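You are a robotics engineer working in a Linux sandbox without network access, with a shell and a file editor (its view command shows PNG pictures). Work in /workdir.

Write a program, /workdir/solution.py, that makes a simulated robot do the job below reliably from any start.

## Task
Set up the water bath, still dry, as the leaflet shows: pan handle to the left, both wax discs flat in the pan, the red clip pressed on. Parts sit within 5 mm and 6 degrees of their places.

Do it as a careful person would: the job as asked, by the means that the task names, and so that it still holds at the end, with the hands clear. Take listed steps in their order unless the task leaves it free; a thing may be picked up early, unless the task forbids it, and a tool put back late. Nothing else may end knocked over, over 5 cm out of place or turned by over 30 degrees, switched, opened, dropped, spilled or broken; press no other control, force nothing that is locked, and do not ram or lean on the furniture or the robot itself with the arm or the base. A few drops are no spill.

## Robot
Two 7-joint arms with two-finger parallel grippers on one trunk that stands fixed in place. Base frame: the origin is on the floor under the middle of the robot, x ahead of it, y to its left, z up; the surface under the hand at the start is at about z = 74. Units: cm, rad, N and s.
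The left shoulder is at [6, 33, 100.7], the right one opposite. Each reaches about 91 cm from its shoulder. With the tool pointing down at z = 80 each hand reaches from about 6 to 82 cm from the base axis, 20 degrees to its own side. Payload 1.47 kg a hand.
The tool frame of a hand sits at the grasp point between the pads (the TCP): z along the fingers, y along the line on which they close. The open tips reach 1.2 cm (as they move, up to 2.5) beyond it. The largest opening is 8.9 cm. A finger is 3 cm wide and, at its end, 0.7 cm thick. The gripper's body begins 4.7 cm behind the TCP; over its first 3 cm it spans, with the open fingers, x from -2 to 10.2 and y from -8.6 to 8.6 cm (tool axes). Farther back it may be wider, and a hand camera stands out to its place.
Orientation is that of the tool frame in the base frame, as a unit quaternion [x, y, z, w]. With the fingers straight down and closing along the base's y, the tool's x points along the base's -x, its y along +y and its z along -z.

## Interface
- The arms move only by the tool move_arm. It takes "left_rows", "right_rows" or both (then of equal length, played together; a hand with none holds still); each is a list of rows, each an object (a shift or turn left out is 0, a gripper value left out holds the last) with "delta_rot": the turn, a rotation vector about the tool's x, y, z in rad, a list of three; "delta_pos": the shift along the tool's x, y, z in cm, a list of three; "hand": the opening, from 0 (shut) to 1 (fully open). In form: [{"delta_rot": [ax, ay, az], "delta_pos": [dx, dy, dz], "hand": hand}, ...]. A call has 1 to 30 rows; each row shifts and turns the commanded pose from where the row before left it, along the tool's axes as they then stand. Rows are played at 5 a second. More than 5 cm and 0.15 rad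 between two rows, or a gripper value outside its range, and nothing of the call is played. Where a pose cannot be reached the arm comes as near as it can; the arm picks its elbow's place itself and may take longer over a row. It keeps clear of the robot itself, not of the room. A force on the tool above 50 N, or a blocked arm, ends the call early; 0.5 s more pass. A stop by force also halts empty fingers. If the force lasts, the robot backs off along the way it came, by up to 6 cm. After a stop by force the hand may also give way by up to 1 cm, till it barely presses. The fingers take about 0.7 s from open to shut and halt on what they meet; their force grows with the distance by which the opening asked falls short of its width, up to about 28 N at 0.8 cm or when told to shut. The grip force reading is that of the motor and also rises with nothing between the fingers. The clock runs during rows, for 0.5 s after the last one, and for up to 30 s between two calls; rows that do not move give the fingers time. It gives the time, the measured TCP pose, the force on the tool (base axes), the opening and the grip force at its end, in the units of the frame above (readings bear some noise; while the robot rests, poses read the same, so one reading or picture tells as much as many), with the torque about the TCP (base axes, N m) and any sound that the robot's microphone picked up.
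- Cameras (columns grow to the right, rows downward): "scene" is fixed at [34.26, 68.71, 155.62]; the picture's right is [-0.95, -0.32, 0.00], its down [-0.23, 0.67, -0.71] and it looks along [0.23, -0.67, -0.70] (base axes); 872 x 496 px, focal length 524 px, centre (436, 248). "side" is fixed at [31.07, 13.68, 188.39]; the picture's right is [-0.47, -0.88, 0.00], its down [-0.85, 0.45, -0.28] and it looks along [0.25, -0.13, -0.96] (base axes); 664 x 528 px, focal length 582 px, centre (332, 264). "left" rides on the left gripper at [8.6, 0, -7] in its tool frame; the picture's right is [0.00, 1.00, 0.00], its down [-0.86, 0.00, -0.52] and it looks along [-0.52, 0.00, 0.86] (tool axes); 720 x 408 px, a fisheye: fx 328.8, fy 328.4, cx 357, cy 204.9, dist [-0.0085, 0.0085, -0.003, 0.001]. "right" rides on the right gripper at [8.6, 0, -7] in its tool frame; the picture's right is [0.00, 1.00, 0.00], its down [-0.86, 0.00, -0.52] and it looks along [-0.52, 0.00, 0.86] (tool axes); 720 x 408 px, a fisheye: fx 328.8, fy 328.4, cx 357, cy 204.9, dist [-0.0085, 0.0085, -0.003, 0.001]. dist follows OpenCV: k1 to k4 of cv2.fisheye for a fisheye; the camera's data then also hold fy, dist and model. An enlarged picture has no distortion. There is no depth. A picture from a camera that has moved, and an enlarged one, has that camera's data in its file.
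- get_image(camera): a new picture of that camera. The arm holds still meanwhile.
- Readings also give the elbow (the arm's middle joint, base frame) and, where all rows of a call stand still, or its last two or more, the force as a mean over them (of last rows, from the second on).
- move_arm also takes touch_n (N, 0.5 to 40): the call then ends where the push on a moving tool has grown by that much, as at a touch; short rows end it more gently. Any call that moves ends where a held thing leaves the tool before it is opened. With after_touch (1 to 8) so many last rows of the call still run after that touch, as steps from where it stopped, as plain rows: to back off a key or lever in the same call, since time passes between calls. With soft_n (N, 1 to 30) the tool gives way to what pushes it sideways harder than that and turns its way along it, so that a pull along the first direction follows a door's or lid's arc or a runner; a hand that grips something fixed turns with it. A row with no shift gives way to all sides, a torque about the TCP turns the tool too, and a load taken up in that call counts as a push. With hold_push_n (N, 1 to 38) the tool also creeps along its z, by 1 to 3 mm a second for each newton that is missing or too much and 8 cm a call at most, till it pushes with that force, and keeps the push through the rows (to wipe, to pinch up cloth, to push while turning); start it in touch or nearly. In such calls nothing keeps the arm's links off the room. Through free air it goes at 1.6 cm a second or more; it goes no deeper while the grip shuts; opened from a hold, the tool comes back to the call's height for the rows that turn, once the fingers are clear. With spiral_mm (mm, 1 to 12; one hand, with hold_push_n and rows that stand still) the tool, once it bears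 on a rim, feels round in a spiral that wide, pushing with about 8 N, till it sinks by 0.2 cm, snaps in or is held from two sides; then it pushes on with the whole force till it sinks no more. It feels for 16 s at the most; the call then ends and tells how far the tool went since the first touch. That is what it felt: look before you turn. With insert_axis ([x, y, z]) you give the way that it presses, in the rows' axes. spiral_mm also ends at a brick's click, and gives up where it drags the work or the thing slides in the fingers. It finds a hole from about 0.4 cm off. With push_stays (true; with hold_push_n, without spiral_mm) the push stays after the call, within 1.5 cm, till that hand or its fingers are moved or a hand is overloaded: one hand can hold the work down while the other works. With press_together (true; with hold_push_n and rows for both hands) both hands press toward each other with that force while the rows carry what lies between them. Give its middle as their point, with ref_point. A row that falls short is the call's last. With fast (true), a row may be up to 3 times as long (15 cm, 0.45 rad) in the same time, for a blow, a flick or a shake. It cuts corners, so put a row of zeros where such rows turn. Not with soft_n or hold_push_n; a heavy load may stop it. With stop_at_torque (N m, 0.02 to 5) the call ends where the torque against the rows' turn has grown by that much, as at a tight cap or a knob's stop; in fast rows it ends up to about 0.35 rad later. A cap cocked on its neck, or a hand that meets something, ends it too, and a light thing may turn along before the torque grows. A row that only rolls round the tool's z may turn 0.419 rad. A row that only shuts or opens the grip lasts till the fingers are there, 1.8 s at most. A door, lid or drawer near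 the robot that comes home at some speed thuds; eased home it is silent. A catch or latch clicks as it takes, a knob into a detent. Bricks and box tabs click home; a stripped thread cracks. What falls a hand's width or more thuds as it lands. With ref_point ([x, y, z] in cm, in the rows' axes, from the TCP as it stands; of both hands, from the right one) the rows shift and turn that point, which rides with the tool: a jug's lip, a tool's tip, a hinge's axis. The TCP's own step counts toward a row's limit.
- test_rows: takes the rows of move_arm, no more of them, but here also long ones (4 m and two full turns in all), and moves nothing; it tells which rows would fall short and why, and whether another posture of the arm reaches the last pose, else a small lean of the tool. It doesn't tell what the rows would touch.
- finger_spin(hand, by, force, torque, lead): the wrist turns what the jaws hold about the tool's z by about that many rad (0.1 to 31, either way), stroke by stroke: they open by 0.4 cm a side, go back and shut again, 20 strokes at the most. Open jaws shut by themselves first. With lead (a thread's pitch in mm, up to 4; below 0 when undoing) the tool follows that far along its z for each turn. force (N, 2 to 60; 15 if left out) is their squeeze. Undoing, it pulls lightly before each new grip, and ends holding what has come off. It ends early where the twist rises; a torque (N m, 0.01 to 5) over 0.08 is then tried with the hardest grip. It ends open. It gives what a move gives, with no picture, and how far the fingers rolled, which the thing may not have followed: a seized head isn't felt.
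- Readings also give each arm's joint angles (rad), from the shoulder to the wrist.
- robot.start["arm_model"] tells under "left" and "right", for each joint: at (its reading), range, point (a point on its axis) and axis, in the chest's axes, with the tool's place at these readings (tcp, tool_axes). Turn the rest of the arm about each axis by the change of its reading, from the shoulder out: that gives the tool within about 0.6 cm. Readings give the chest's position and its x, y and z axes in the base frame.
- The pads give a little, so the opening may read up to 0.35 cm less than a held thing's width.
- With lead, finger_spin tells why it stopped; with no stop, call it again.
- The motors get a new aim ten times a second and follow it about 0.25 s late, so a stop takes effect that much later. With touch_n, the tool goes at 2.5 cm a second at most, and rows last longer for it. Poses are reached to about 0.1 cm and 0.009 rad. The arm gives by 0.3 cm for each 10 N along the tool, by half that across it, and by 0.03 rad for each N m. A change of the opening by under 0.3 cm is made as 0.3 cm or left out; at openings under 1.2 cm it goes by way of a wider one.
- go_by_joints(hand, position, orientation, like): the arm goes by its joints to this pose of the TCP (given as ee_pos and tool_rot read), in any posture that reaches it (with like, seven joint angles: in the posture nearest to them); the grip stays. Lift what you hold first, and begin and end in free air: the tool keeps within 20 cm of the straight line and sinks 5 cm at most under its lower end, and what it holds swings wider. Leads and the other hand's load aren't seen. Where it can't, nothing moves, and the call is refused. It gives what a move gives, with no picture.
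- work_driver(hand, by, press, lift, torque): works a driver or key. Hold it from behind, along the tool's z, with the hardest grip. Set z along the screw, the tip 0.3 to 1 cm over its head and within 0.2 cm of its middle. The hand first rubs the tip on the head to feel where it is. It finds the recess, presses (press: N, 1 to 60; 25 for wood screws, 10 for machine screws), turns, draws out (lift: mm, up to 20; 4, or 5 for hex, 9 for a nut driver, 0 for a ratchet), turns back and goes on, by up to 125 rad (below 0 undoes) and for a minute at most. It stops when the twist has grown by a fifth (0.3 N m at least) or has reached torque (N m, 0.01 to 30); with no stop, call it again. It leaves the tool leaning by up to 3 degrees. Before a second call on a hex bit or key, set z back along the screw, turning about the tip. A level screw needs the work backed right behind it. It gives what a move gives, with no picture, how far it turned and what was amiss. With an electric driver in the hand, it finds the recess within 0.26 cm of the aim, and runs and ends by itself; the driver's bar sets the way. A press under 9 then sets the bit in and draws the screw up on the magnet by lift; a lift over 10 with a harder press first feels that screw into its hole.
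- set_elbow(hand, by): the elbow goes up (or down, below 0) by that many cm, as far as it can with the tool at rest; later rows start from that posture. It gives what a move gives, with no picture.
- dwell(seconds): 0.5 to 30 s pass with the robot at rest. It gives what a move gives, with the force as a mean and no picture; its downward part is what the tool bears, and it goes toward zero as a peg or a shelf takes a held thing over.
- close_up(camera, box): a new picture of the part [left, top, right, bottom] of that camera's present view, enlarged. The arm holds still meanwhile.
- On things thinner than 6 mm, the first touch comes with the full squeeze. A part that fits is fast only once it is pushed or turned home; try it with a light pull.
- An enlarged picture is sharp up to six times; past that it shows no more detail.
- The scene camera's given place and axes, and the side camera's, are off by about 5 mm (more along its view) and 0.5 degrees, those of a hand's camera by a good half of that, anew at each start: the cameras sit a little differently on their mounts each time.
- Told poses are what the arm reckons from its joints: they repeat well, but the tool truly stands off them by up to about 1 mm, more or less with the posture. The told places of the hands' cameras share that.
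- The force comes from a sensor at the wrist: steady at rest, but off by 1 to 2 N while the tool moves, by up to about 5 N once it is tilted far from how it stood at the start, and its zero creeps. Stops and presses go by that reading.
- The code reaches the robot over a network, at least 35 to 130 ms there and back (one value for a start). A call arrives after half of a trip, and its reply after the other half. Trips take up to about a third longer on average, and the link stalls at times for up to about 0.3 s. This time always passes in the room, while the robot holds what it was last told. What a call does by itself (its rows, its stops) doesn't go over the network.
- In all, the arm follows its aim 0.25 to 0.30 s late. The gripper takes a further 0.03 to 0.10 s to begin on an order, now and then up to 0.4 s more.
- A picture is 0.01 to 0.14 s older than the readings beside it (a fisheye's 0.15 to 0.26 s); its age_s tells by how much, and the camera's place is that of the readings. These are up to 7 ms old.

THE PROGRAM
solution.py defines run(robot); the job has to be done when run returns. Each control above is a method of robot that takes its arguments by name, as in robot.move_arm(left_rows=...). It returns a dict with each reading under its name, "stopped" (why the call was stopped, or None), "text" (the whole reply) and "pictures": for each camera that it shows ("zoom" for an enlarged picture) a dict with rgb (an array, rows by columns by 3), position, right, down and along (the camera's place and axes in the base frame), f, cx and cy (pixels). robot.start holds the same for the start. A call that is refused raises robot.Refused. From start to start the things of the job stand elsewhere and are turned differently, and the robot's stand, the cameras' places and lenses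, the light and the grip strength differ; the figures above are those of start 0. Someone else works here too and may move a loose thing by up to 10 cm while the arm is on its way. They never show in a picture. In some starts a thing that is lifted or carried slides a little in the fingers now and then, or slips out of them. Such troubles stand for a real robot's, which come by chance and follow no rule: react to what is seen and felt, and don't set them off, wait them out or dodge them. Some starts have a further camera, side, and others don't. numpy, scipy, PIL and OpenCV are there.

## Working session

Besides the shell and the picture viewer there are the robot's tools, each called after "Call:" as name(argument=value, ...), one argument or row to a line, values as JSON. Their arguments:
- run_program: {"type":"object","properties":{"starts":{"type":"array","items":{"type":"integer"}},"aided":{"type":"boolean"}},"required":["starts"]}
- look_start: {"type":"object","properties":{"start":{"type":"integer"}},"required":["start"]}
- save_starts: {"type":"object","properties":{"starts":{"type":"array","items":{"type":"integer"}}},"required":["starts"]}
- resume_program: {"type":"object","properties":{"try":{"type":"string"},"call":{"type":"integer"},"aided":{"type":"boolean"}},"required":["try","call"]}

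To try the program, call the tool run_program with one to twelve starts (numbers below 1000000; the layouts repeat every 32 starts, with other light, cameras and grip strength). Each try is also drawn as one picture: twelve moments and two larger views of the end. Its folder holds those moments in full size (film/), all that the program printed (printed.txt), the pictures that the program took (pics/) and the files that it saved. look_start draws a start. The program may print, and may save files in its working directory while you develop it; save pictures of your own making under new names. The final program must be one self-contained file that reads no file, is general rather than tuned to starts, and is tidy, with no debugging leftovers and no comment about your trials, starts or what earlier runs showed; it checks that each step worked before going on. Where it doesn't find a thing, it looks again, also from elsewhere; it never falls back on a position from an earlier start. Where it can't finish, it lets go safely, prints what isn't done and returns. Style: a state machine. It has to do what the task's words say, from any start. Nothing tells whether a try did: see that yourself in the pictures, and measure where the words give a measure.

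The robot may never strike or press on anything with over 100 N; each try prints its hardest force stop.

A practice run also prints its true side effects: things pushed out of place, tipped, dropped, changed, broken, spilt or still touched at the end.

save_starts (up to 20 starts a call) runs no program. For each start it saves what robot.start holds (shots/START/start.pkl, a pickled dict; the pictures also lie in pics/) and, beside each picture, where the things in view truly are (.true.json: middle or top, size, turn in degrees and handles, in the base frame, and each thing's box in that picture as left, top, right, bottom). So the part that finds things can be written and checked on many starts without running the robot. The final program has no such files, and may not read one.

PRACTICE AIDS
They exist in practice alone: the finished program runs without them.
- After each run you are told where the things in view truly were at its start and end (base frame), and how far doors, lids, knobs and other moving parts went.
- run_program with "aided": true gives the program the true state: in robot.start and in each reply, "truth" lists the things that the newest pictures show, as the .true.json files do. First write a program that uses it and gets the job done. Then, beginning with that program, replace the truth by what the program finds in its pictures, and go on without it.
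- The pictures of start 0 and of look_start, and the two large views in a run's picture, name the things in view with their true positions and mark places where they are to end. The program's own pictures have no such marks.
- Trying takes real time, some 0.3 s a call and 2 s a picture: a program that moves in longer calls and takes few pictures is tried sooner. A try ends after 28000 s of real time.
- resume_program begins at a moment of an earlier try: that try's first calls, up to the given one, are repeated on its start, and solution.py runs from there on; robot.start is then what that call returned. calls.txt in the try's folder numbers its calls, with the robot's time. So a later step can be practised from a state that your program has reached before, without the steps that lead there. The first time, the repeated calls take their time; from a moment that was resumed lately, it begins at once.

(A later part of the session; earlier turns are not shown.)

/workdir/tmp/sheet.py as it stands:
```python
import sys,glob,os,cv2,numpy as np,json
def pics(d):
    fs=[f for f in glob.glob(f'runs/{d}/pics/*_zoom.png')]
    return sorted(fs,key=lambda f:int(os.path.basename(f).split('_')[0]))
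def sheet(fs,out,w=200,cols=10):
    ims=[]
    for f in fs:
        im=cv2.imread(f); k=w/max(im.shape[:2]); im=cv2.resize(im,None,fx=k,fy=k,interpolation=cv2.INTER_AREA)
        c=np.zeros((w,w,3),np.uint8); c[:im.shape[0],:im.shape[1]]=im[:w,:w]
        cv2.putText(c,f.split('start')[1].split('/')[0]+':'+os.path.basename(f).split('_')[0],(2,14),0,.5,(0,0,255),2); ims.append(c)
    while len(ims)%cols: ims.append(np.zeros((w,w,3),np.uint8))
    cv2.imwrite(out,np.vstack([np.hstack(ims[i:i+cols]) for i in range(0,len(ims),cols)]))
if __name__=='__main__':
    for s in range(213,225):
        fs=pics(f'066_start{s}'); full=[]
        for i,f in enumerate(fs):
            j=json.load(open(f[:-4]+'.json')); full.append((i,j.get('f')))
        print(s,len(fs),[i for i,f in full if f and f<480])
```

View /workdir/tmp/m2.png

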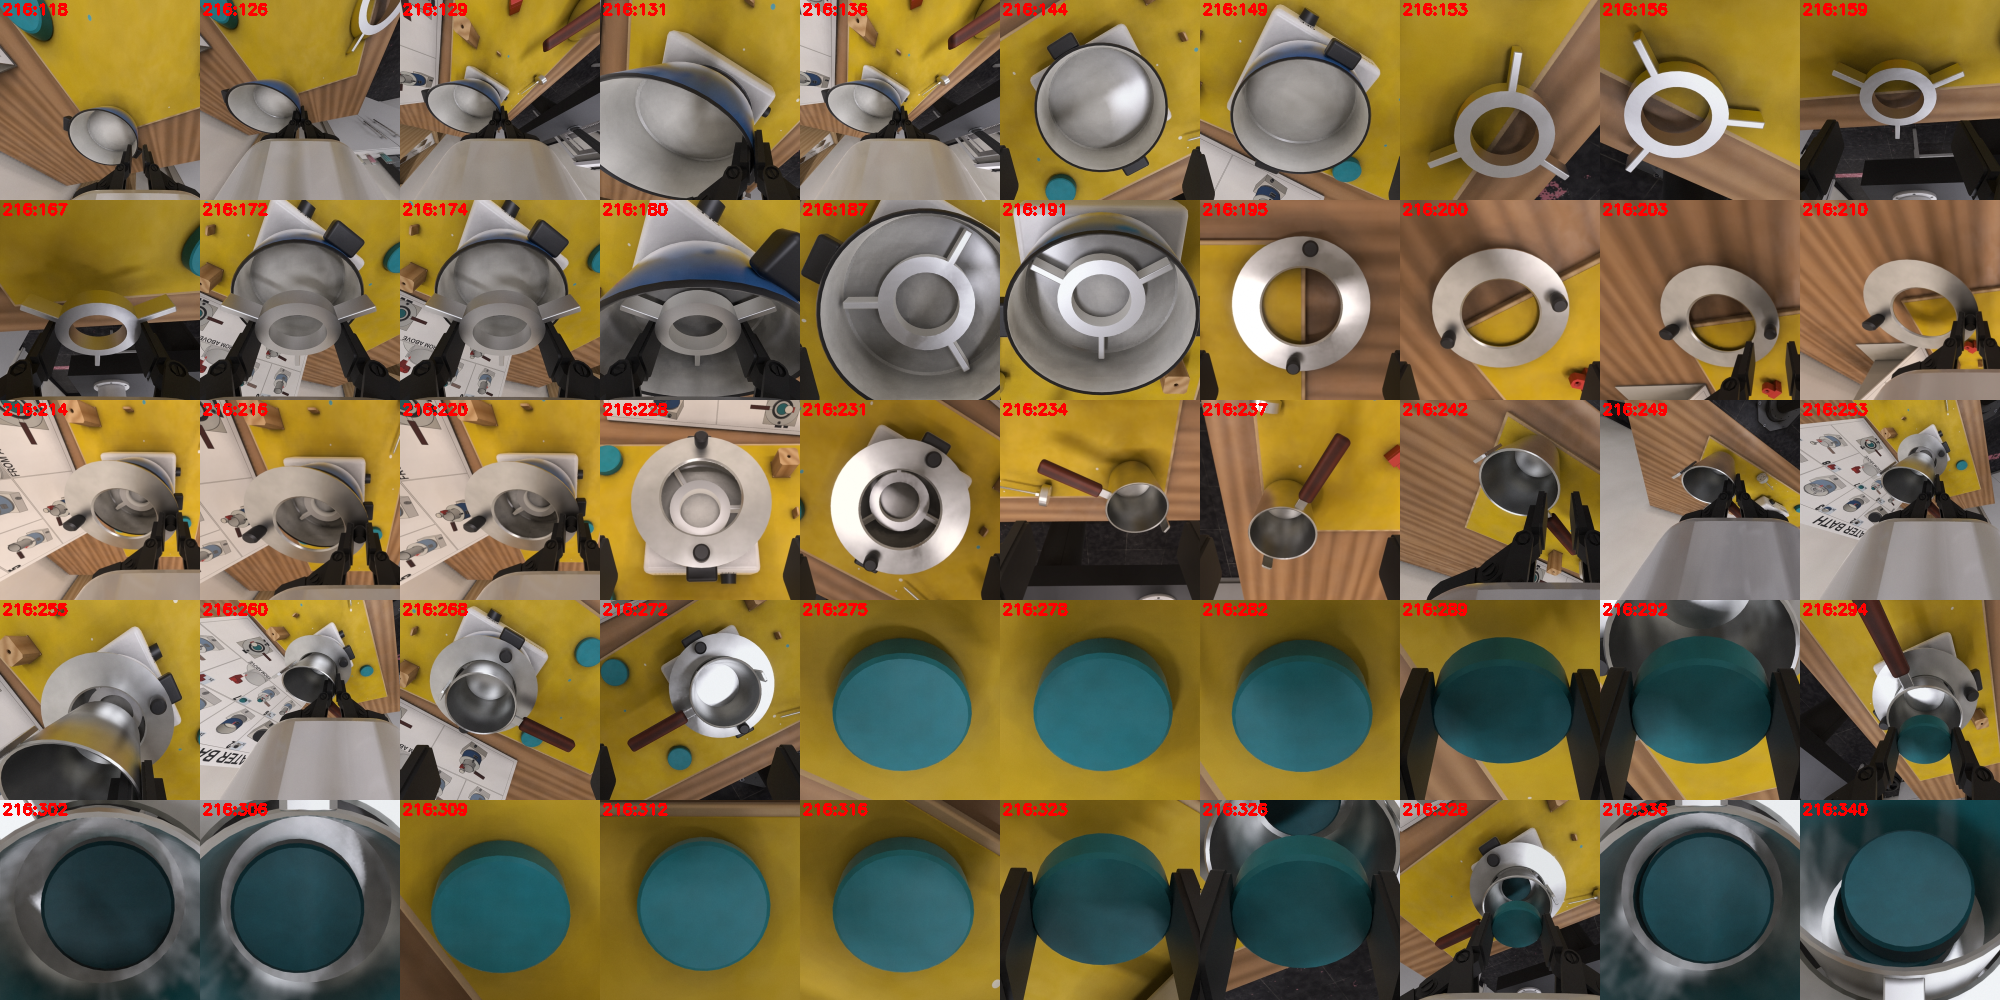

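Call:
run_program(
  starts=[225,226,227,228,229,230,231,232,233,234],
)

```text
start 225: the program ran to its end; ended at 949 s after 504 calls; force stops 0; side effects: none; picture: runs/067_start225/film.png
truly, at the start (base frame, cm): enamel pot middle [73.2, 42.2, 78.3], turned 148.0 degrees; trivet middle [51.7, 42.1, 76.1], turned 29.0 degrees; steam collar middle [73.2, -27.1, 76.7], turned -65.0 degrees; melting pan middle [52.5, -17.2, 80.4], turned -90.0 degrees; wax disc middle [55.7, 24.9, 76.1], turned -4.0 degrees; wax disc middle [63.0, 22.5, 76.1], turned -90.0 degrees; dial thermometer middle [74.0, 17.9, 77.2], turned -12.0 degrees; thermometer clip middle [74.7, -9.8, 76.4], turned 177.0 degrees; wax warmer middle [62.4, 8.0, 78.2], turned -90.0 degrees; yellow work board middle [62.0, 8.0, 76.9], turned -90.0 degrees
truly, at the end (base frame, cm): enamel pot middle [63.3, 7.9, 84.1], turned 90.0 degrees; trivet middle [64.4, 8.6, 82.3], turned 30.0 degrees; steam collar middle [63.1, 7.9, 87.8], turned -90.0 degrees; melting pan middle [63.1, 12.7, 88.2], turned -90.0 degrees; wax disc middle [63.1, 8.0, 84.3], turned -6.0 degrees; wax disc middle [63.1, 8.0, 85.9], turned -180.0 degrees; dial thermometer middle [63.2, 5.0, 91.7], turned -28.0 degrees; thermometer clip middle [63.1, 4.2, 92.8], turned -92.0 degrees
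The water bath is set up.

start 226: the program ran to its end; ended at 980 s after 555 calls; force stops 0; side effects: none; picture: runs/067_start226/film.png
truly, at the start (base frame, cm): enamel pot middle [73.2, 41.7, 78.3], turned 170.0 degrees; trivet middle [54.0, 41.3, 76.1], turned -140.0 degrees; steam collar middle [77.2, -25.5, 76.7], turned -151.0 degrees; melting pan middle [55.0, -22.5, 80.4], turned 7.0 degrees; wax disc middle [51.3, 9.8, 76.1], turned -71.0 degrees; wax disc middle [59.9, 22.9, 76.1], turned 3.0 degrees; dial thermometer middle [74.5, 27.0, 77.2], turned 53.0 degrees; thermometer clip middle [65.2, -5.2, 76.4], turned 17.0 degrees; wax warmer middle [67.4, 8.0, 78.2], turned -90.0 degrees; yellow work board middle [67.0, 8.0, 76.9], turned -90.0 degrees
truly, at the end (base frame, cm): enamel pot middle [68.1, 8.0, 84.1], turned 90.0 degrees; trivet middle [66.9, 8.7, 82.3], turned 150.0 degrees; steam collar middle [68.0, 8.1, 87.8], turned -90.0 degrees; melting pan middle [68.0, 12.9, 88.2], turned -90.0 degrees; wax disc middle [68.0, 7.9, 84.3], turned -13.0 degrees; wax disc middle [67.9, 8.0, 85.9], turned -41.0 degrees; dial thermometer middle [68.0, 5.3, 91.7], turned 162.0 degrees; thermometer clip middle [68.0, 4.4, 92.8], turned -90.0 degrees
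pick: the thermometer is not where it was
The water bath is set up.

start 227: the program ran to its end; ended at 949 s after 511 calls; force stops 0; side effects: none; picture: runs/067_start227/film.png
truly, at the start (base frame, cm): enamel pot middle [75.9, 37.0, 78.3], turned -147.0 degrees; trivet middle [50.0, 41.1, 76.1], turned 138.0 degrees; steam collar middle [69.2, -33.6, 76.7], turned -180.0 degrees; melting pan middle [49.4, -25.5, 80.4], turned 17.0 degrees; wax disc middle [52.3, 16.8, 76.1], turned -63.0 degrees; wax disc middle [72.1, 16.9, 76.1], turned -61.0 degrees; dial thermometer middle [48.8, 0.2, 77.2], turned 91.0 degrees; thermometer clip middle [54.8, -7.9, 76.4], turned 7.0 degrees; wax warmer middle [62.4, 3.0, 78.2], turned -90.0 degrees; yellow work board middle [62.0, 3.0, 76.9], turned -90.0 degrees
truly, at the end (base frame, cm): enamel pot middle [63.2, 2.9, 84.1], turned -89.0 degrees; trivet middle [62.0, 3.7, 82.3], turned 151.0 degrees; steam collar middle [63.1, 3.1, 87.8], turned -89.0 degrees; melting pan middle [63.1, 7.9, 88.2], turned -90.0 degrees; wax disc middle [63.2, 2.8, 84.3], turned -153.0 degrees; wax disc middle [62.9, 3.0, 85.9], turned -116.0 degrees; dial thermometer middle [63.2, 0.2, 91.7], turned -28.0 degrees; thermometer clip middle [63.2, -0.6, 92.8], turned -91.0 degrees
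pick: the pan is not where it was
The water bath is set up.

start 228: the program ran to its end; ended at 1042 s after 564 calls; force stops 0; side effects: none; picture: runs/067_start228/film.png
truly, at the start (base frame, cm): enamel pot middle [69.5, 31.5, 78.3], turned 0.0 degrees; trivet middle [53.1, 41.1, 76.1], turned -146.0 degrees; steam collar middle [70.8, -30.4, 76.7], turned -38.0 degrees; melting pan middle [52.5, -22.2, 80.4], turned -90.0 degrees; wax disc middle [45.6, 20.1, 76.0], turned -88.0 degrees; wax disc middle [65.5, 16.7, 76.1], turned 35.0 degrees; dial thermometer middle [76.9, -1.3, 77.2], turned 168.0 degrees; thermometer clip middle [60.4, -11.2, 76.4], turned -66.0 degrees; wax warmer middle [62.4, 3.0, 78.2], turned -90.0 degrees; yellow work board middle [62.0, 3.0, 76.9], turned -90.0 degrees
truly, at the end (base frame, cm): enamel pot middle [63.0, 3.1, 84.1], turned 90.0 degrees; trivet middle [61.8, 3.9, 82.3], turned 150.0 degrees; steam collar middle [63.0, 3.1, 87.8], turned 90.0 degrees; melting pan middle [63.2, 7.9, 88.2], turned -92.0 degrees; wax disc middle [62.9, 3.2, 85.9], turned 152.0 degrees; wax disc middle [63.0, 3.2, 84.3], turned -14.0 degrees; dial thermometer middle [63.0, 0.2, 91.7], turned -7.0 degrees; thermometer clip middle [62.9, -0.6, 92.8], turned -92.0 degrees
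pick: the collar is not where it was
The water bath is set up.

start 229: the program ran to its end; ended at 814 s after 446 calls; force stops 0; side effects: none; picture: runs/067_start229/film.png
truly, at the start (base frame, cm): enamel pot middle [74.2, 39.9, 78.3], turned 16.0 degrees; trivet middle [46.6, 29.1, 76.1], turned -133.0 degrees; steam collar middle [69.0, -30.9, 76.7], turned -111.0 degrees; melting pan middle [52.5, -22.2, 80.4], turned -90.0 degrees; wax disc middle [51.3, 15.3, 76.1], turned -179.0 degrees; wax disc middle [72.2, 16.8, 76.1], turned -158.0 degrees; dial thermometer middle [63.5, 16.6, 77.2], turned 155.0 degrees; thermometer clip middle [54.8, -9.2, 76.4], turned -159.0 degrees; wax warmer middle [62.4, 3.0, 78.2], turned -90.0 degrees; yellow work board middle [62.0, 3.0, 76.9], turned -90.0 degrees
truly, at the end (base frame, cm): enamel pot middle [63.1, 2.9, 84.1], turned 91.0 degrees; trivet middle [64.3, 3.7, 82.3], turned 30.0 degrees; steam collar middle [63.0, 3.0, 87.8], turned -90.0 degrees; melting pan middle [63.0, 8.0, 88.2], turned -89.0 degrees; wax disc middle [63.1, 3.0, 84.3], turned 18.0 degrees; wax disc middle [63.2, 3.1, 85.9], turned 65.0 degrees; dial thermometer middle [63.2, 0.4, 91.7], turned -27.0 degrees; thermometer clip middle [63.2, -0.6, 92.8], turned -89.0 degrees
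The water bath is set up.

start 230: the program ran to its end; ended at 996 s after 527 calls; force stops 0; side effects: none; picture: runs/067_start230/film.png
truly, at the start (base frame, cm): enamel pot middle [79.1, 47.3, 78.3], turned 92.0 degrees; trivet middle [58.0, 51.2, 76.1], turned 125.0 degrees; steam collar middle [73.3, -19.9, 76.7], turned 69.0 degrees; melting pan middle [55.4, -20.7, 80.4], turned 77.0 degrees; wax disc middle [54.0, 19.2, 76.1], turned 93.0 degrees; wax disc middle [74.5, 25.4, 76.1], turned -129.0 degrees; dial thermometer middle [70.6, 1.0, 77.2], turned -117.0 degrees; thermometer clip middle [62.8, 0.1, 76.4], turned 152.0 degrees
truly, at the end (base frame, cm): enamel pot middle [68.0, 12.9, 84.1], turned 91.0 degrees; trivet middle [66.8, 13.7, 82.3], turned 151.0 degrees; steam collar middle [68.0, 13.0, 87.8], turned 91.0 degrees; melting pan middle [68.0, 17.9, 88.2], turned -90.0 degrees; wax disc middle [68.0, 13.0, 84.3], turned -130.0 degrees; wax disc middle [67.9, 13.0, 85.9], turned -172.0 degrees; dial thermometer middle [68.0, 10.2, 91.7], turned 11.0 degrees; thermometer clip middle [68.0, 9.4, 92.8], turned -90.0 degrees
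pick: the fingers met something on their way to the clip
The water bath is set up.

start 231: the program ran to its end; ended at 1548 s after 827 calls; force stops 0; side effects: wax disc0 on the floor; picture: runs/067_start231/film.png
truly, at the start (base frame, cm): enamel pot middle [72.2, 32.0, 78.3], turned -43.0 degrees; trivet middle [48.2, 29.5, 76.1], turned -40.0 degrees; steam collar middle [68.4, -35.4, 76.7], turned -10.0 degrees; melting pan middle [50.4, -32.2, 80.4], turned -92.0 degrees; wax disc middle [45.1, 6.5, 75.8], turned 38.0 degrees; wax disc middle [63.0, 12.5, 76.1], turned -90.0 degrees; dial thermometer middle [54.5, 13.3, 77.2], turned -84.0 degrees; thermometer clip middle [62.0, -14.5, 76.4], turned 88.0 degrees; wax warmer middle [62.4, -2.0, 78.2], turned -90.0 degrees; yellow work board middle [62.0, -2.0, 76.9], turned -90.0 degrees
truly, at the end (base frame, cm): enamel pot middle [63.0, -2.2, 84.1], turned -90.0 degrees; trivet middle [64.2, -1.4, 82.3], turned 30.0 degrees; steam collar middle [63.0, -2.2, 87.8], turned -90.0 degrees; melting pan middle [63.1, 2.8, 88.2], turned -90.0 degrees; wax disc middle [-150.7, 84.7, 2.6], turned -17.0 degrees; wax disc middle [63.0, -2.1, 84.3], turned -31.0 degrees; dial thermometer middle [54.1, 21.7, 77.2], turned 180.0 degrees; thermometer clip middle [62.0, -14.5, 76.4], turned 88.0 degrees
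pick: the right arm stopped in row 8 (right hand): the held thing left the tool; the commanded pose is now the measured one
carry: the right arm stopped in row 8 (right hand): the held thing left the tool; the commanded pose is now the measured one
carry: the right arm stopped in row 24 (right hand): the held thing left the tool; the commanded pose is now the measured one
choose: the upper wax disc is not in sight
choose: the upper wax disc is not in sight
choose: the upper wax disc is not in sight
choose: the upper wax disc is not in sight
choose: the upper wax disc is not in sight
choose: the upper wax disc is not in sight
Not done: the upper wax disc is not in place; the clip is not in place; the thermometer is not in place

start 232: the program ran to its end; ended at 960 s after 514 calls; force stops 0; side effects: none; picture: runs/067_start232/film.png
truly, at the start (base frame, cm): enamel pot middle [71.5, 37.6, 78.3], turned 65.0 degrees; trivet middle [49.2, 40.6, 76.1], turned 27.0 degrees; steam collar middle [69.0, -25.5, 76.7], turned -90.0 degrees; melting pan middle [52.5, -22.2, 80.4], turned -90.0 degrees; wax disc middle [56.4, 18.1, 76.1], turned -5.0 degrees; wax disc middle [68.9, 15.9, 76.1], turned -173.0 degrees; dial thermometer middle [49.6, -7.7, 77.2], turned 105.0 degrees; thermometer clip middle [77.4, -9.0, 76.4], turned 92.0 degrees; wax warmer middle [62.4, 3.0, 78.2], turned -90.0 degrees; yellow work board middle [62.0, 3.0, 76.9], turned -90.0 degrees
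truly, at the end (base frame, cm): enamel pot middle [63.1, 3.0, 84.1], turned 90.0 degrees; trivet middle [61.9, 3.6, 82.3], turned 150.0 degrees; steam collar middle [63.1, 2.9, 87.8], turned 90.0 degrees; melting pan middle [63.2, 7.8, 88.2], turned -91.0 degrees; wax disc middle [63.0, 3.1, 85.9], turned -128.0 degrees; wax disc middle [63.0, 3.0, 84.3], turned -138.0 degrees; dial thermometer middle [63.1, 0.1, 91.7], turned -178.0 degrees; thermometer clip middle [63.0, -0.8, 92.8], turned -92.0 degrees
The water bath is set up.

start 233: the program ran to its end; ended at 1012 s after 548 calls; force stops 0; side effects: none; picture: runs/067_start233/film.png
truly, at the start (base frame, cm): enamel pot middle [71.9, 36.7, 78.3], turned 48.0 degrees; trivet middle [49.2, 20.9, 76.1], turned 119.0 degrees; steam collar middle [72.0, -30.2, 76.7], turned -179.0 degrees; melting pan middle [52.3, -18.1, 80.4], turned 114.0 degrees; wax disc middle [62.3, 18.0, 76.1], turned -110.0 degrees; wax disc middle [72.5, 19.6, 76.1], turned -72.0 degrees; dial thermometer middle [48.7, -2.5, 77.2], turned 123.0 degrees; thermometer clip middle [64.5, -10.6, 76.9], turned -90.0 degrees; wax warmer middle [62.4, 3.0, 78.2], turned -90.0 degrees; yellow work board middle [62.0, 3.0, 76.9], turned -90.0 degrees
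truly, at the end (base frame, cm): enamel pot middle [63.1, 3.0, 84.1], turned 89.0 degrees; trivet middle [62.0, 3.7, 82.3], turned 150.0 degrees; steam collar middle [63.1, 2.9, 87.8], turned 90.0 degrees; melting pan middle [63.2, 8.0, 88.2], turned -91.0 degrees; wax disc middle [63.0, 3.2, 85.9], turned -65.0 degrees; wax disc middle [63.2, 3.1, 84.3], turned -142.0 degrees; dial thermometer middle [63.2, 0.2, 91.7], turned -25.0 degrees; thermometer clip middle [63.1, -0.6, 92.8], turned -91.0 degrees
pick: the collar is not where it was
The water bath is set up.

start 234: the program ran to its end; ended at 1088 s after 601 calls; force stops 0; side effects: none; picture: runs/067_start234/film.png
truly, at the start (base frame, cm): enamel pot middle [67.5, 37.5, 78.3], turned -14.0 degrees; trivet middle [49.3, 37.4, 76.1], turned 42.0 degrees; steam collar middle [72.1, -32.7, 76.7], turned 131.0 degrees; melting pan middle [54.6, -41.6, 77.6], turned 94.0 degrees; wax disc middle [51.6, 18.2, 76.1], turned 100.0 degrees; wax disc middle [67.2, 18.2, 76.1], turned 160.0 degrees; dial thermometer middle [51.4, -9.7, 77.2], turned 23.0 degrees; thermometer clip middle [61.3, -8.9, 76.4], turned -88.0 degrees; wax warmer middle [62.4, 3.0, 78.2], turned -90.0 degrees; yellow work board middle [62.0, 3.0, 76.9], turned -90.0 degrees
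truly, at the end (base frame, cm): enamel pot middle [63.1, 3.1, 84.1], turned 91.0 degrees; trivet middle [61.9, 3.8, 82.3], turned 150.0 degrees; steam collar middle [63.1, 3.0, 87.8], turned 90.0 degrees; melting pan middle [63.1, 7.7, 88.2], turned -92.0 degrees; wax disc middle [63.1, 2.9, 84.3], turned -80.0 degrees; wax disc middle [63.0, 2.9, 85.9], turned -149.0 degrees; dial thermometer middle [62.9, 0.0, 91.7], turned 32.0 degrees; thermometer clip middle [62.9, -0.9, 92.8], turned -92.0 degrees
set_down: the left arm stopped in row 4 (left hand): the held thing left the tool; the commanded pose is now the measured one
pick: the pot is not where it was
carry: the right arm stopped in row 9 (right hand): the held thing left the tool; the commanded pose is now the measured one
The water bath is set up.
```

```bash
cd /workdir && python3 - <<'E'
import sys; sys.path.insert(0,'tmp')
from sheet import *
fs=pics('067_start231'); print(len(fs))
sheet(fs[40:110],'tmp/m1.png')
E
cat src/50_arm.py
```

```text
217

# ---------------------------------------------------------------------------------------------
# Arms
# ---------------------------------------------------------------------------------------------

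MOUNT_SHIFTS = list(itertools.product((-0.5, 0, 0.5), (-0.5, 0, 0.5), (-0.9, 0, 0.9)))
FINGER_BLUR = (0.3, 0.2, 0.1, 0.05, 0.03, 0.02, 0.015)


class Trouble(Exception):
    """A step did not go as planned."""


def tool_down(yaw, lean=0.0):
    """Fingers down and the camera on the side `yaw`, then leant so that they point that way."""
    return turn(yaw * EZ) @ turn(-lean * EY) @ np.diag([1.0, -1, -1])


def camera_over(eye, R):
    """The tool pose with the axes R whose camera is at a point."""
    return pose(eye - R @ CAMERA_MOUNT[:3, 3], R)


class Chain:
    """An arm's joints, to tell beforehand what it can reach.  All works on stacks of poses."""

    SPARE, LEAST_ELBOW_BEND, MOST_FOREARM_ROLL, LEAST_WRIST_BEND = 0.22, 0.78, 2.0, 0.25

    def __init__(self, model, chest, tool):
        self.rest, self.tool = np.array(model["at"]), tool
        self.points = apply(chest, model["point"])
        self.axes = unit(model["axis"]) @ chest[:3, :3].T
        self.low, self.high = np.transpose(np.add(model["range"], [self.SPARE, -self.SPARE]))
        self.low[3:6] = self.LEAST_ELBOW_BEND, -self.MOST_FOREARM_ROLL, self.LEAST_WRIST_BEND
        self.high[4] = self.MOST_FOREARM_ROLL

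    def forward(self, joints):
        """Tool poses, and the joints' axes and points."""
        R, p = np.tile(np.eye(3), (len(joints), 1, 1)), np.zeros((len(joints), 3))
        axes, points = [], []
        for axis, point, angle in zip(self.axes, self.points, (joints - self.rest).T):
            axes.append(R @ axis)
            points.append(R @ point + p)
            R = R @ turn(np.outer(angle, axis))
            p = points[-1] - R @ point
        moved = np.tile(np.eye(4), (len(joints), 1, 1))
        moved[:, :3, :3], moved[:, :3, 3] = R, p
        return moved @ self.tool, np.stack(axes, axis=1), np.stack(points, axis=1)

    def solve(self, targets, seed=None, slack=0.2):
        """Joint angles for tool poses, and which of the poses are in easy reach."""
        targets = np.asarray(targets)
        joints = self._guess(targets) if seed is None else np.array(seed, float)
        for _ in range(18):
            tools, axes, points = self.forward(joints)
            twist = rotvec(targets[:, :3, :3] @ tools[:, :3, :3].transpose(0, 2, 1))
            miss = np.hstack([targets[:, :3, 3] - tools[:, :3, 3], 25 * twist])
            rates = np.concatenate([np.cross(axes, tools[:, None, :3, 3] - points), 25 * axes], 2)
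            ease = -joints * [0, 0, 0.3, 0, 0.05, 0, 0]
            rest = miss - np.einsum("nj,njk->nk", ease, rates)
            pull = np.linalg.solve(rates.transpose(0, 2, 1) @ rates + np.eye(6), rest[..., None])
            step = ease + (rates @ pull)[..., 0]
            joints += step / np.maximum(1, np.abs(step).max(axis=1, keepdims=True) / 0.5)
            joints[:, :6] = np.clip(joints[:, :6], self.low[:6], self.high[:6])
        if seed is None:
            joints[:, 6] = wrap(joints[:, 6])
        return joints, (np.linalg.norm(miss, axis=1) < slack) & (np.abs(joints[:, 6]) < self.high[6] + slack / 10)

    def _guess(self, targets):
        wrist = targets[:, :3, 3] - 25 * targets[:, :3, 2] - self.points[0]
        joints = np.tile([0, 0.2, 0, 1.8, 0, 1.2, 0], (len(targets), 1)).astype(float)
        joints[:, 0] = np.arctan2(wrist[:, 1], wrist[:, 0]) * self.axes[0, 2]
        tools, axes, _ = self.forward(joints)
        twist = rotvec(targets[:, :3, :3] @ tools[:, :3, :3].transpose(0, 2, 1))
        joints[:, 6] = np.sum(twist * axes[:, 6], axis=1)
        return joints

    def strain(self, joints):
        """A cost for postures near the limits of reach, or with the upper arm leaning back."""
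        excess = [0.05 - joints[:, 1], 1.15 - joints[:, 3], np.abs(joints[:, 4]) - 0.9,
                  0.6 - joints[:, 5], np.abs(joints[:, 6]) - 2.3]
        return np.array([2, 3, 0.5, 2, 2]) @ np.maximum(excess, 0)


class Arm:
    """One arm with its readings and its camera."""

    def __init__(self, robot, side):
        self.robot, self.side, self.reading = robot, side, robot.start
        chest = pose(robot.start["chest position"], np.transpose(robot.start["chest axes"]))
        self.chain = Chain(robot.start["arm_model"][side], chest, self.tool)
        self.outward = np.sign(self.chain.points[0, 1])
        self.aim = self.seen_tool = self.tool
        self.lens = robot.start["pictures"][side]
        self.camera_error, self.calibrated = np.eye(4), False
        self.camera_doubt = (0.2 * DEG) ** 2 * np.eye(3)
        self.heard = ""
        self.parking = pose((56, 50 * self.outward, 111), tool_down(0))

    def read(self, name):
        return np.array(self.reading[f"{self.side}_{name}"], float)

    @property
    def tool(self):
        return pose(self.read("ee_pos"), Rotation.from_quat(self.read("tool_rot")).as_matrix())

    @property
    def gap(self):
        return float(self.read("finger_gap"))

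    @property
    def joints(self):
        return self.read("joint angles")

    @property
    def push(self):
        """The force with which the tool bears down."""
        return self.read("contact_force")[2]

    def rows_to(self, targets, step, turn_step):
        """Rows that lead the commanded pose through the targets, with the pose after each.  The robot
        takes shifts in whole tenths of a millimetre, so each row makes up for the rounding of the last."""
        rows, poses, last = [], [], self.aim
        for target in targets:
            distance, angle = separation(last, target)
            count, first = int(max(distance / step, angle / turn_step)) + 1, last
            for k in range(1, count + 1):
                change = inverse(last) @ blend(first, target, k / count)
                shift, twist = change[:3, 3].round(2), rotvec(change[:3, :3]).round(4)
                last = last @ pose(shift, turn(twist))
                rows.append({"delta_pos": shift.tolist(), "delta_rot": twist.tolist()})
                poses.append(last)
        return rows, poses

    def play(self, rows, **options):
        """One call of move_arm.  Returns why it stopped early, or None."""
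        self.reading = self.robot.move_arm(**{self.side + "_rows": rows}, **options)
        self.heard += str(self.reading.get("heard") or "")
        return self.reading["stopped"]

    def move(self, targets, step=3.5, turn_step=0.13, gap=None, **options):
        """Go through the target poses; the fingers narrow to `gap` first, or widen to it last.
        Returns why the arm stopped early, or None."""
        rows, poses = self.rows_to(targets, step, turn_step)
        if gap is not None:
            rows[0 if gap < self.gap else -1]["hand"] = float(np.clip(gap / FULL_GAP, 0, 1))
        for first in range(0, len(rows), 30):
            stopped = self.play(rows[first:first + 30], **options)
            self.aim = self.tool if stopped else poses[first:first + 30][-1]
            if stopped:
                return stopped
        return None

    def follow(self, path, **options):
        """Go through poses in free air, and make sure of having arrived."""
        stopped = self.move(path, **options)
        if stopped:
            raise Trouble(f"the {self.side} arm {stopped}")
        miss = separation(self.tool, path[-1])[0]
        if miss > 0.25:
            self.rest()
        if miss > 1.0:
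            raise Trouble(f"the {self.side} arm fell short")

    def set_gap(self, gap):
        self.play([{"hand": float(np.clip(gap / FULL_GAP, 0, 1))}])

    def squeeze(self, width):
        """Close the fingers firmly on a thing of some width.  Returns whether anything holds them apart."""
        asked = max(width - 1.0, 0.0)
        self.set_gap(asked)
        return self.gap > asked + 0.1

    def rest(self, seconds=0.5):
        """Stand still, and go on from where the tool has truly come to."""
        self.reading = self.robot.dwell(seconds=seconds)
        self.aim = self.tool

    @property
    def swivel(self):
        """How far the elbow has wandered from standing upright."""
        return abs(self.joints[2])

    def raise_elbow(self):
        self.reading = self.robot.set_elbow(hand=self.side, by=15)
        self.aim = self.tool

    def go_by_joints(self, target):
        joints = self.chain.solve([target])[0][0]
        self.reading = self.robot.go_by_joints(
            hand=self.side, position=target[:3, 3].tolist(),
            orientation=Rotation.from_matrix(target[:3, :3]).as_quat().tolist(),
            like=joints.tolist())
        self.aim = target

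    def look(self, points=None):
        """A close-up of some points of the base frame, or of the middle of the camera's view."""
        self.rest()
        size = np.array(self.lens["rgb"].shape[1::-1])
        middle, half = size / 2, size[1] / 2
        if points is not None:
            local = apply(inverse(self.tool @ CAMERA_MOUNT), points)
            spread = self.lens["f"] * angle_between(local, EZ)[:, None] * unit(local[:, :2])
            pixels = np.clip(spread + [self.lens["cx"], self.lens["cy"]], 0, size)
            half = np.clip(np.ptp(pixels, axis=0).max() / 2 + 10, 40, half)
            middle = np.clip((pixels.min(axis=0) + pixels.max(axis=0)) / 2, half, size - half)
        corners = np.concatenate([middle - half, middle + half])
        picture = self.robot.close_up(camera=self.side, box=[int(c) for c in corners])["pictures"]["zoom"]
        axes = np.transpose([picture[name] for name in ("right", "down", "along")])
        told = pose(picture["position"], Rotation.from_matrix(axes).as_matrix())
        self.seen_tool = told @ inverse(CAMERA_MOUNT)
        return View(picture, told @ self.camera_error, [(fingers_shape(self.gap), self.seen_tool)])

    def calibrate(self):
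        """Find how the camera truly sits on its mount from where it sees the fingers."""
        errors = []
        for gap in (6.5, 3.0):
            self.set_gap(gap)
            view = self.look(apply(self.tool, box_corners(both(1.6), both(gap / 2 + 1.6), (-2.5, finger_reach(gap)))))
            fingers, tool = view.covers.pop()
            starts = [shifted(tool, view.camera[:3, :3] @ shift) for shift in MOUNT_SHIFTS]
            fit = max((fit_shape(fingers, start, [view], blur=FINGER_BLUR, hold=ON_MOUNT) for start in starts),
                      key=lambda fit: fit.score)
            if fit.score > 0.5:
                errors.append(inverse(view.camera) @ tool @ inverse(fit.pose) @ view.camera)
        self.calibrated = len(errors) == 2 and separation(*errors)[0] < 0.12
        if errors:
            self.camera_error = self.camera_error @ blend(errors[0], errors[-1], 0.5)

    def reconcile(self, views, points):
        """Two views have put one thing at two points.  Turn the camera about the fingers, where it
        is known best, so that such views agree better (a step of a Kalman filter)."""
        fingers = inverse(CAMERA_MOUNT)[:3, 3]
        first, second = (np.cross(view.camera[:3, :3].T, point - apply(view.camera, fingers)).T
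                         for view, point in zip(views, points))
        rates, sights = first - second, unit([point - view.eye for view, point in zip(views, points)])
        noise = 0.07 ** 2 * np.eye(3) + 0.1 ** 2 * sights.T @ sights
        gain = self.camera_doubt @ rates.T @ np.linalg.inv(rates @ self.camera_doubt @ rates.T + noise)
        self.camera_doubt = self.camera_doubt - gain @ rates @ self.camera_doubt
        step = np.concatenate([np.zeros(3), gain @ (points[1] - points[0])])
        self.camera_error = self.camera_error @ nudged(np.eye(4), step, fingers)
```

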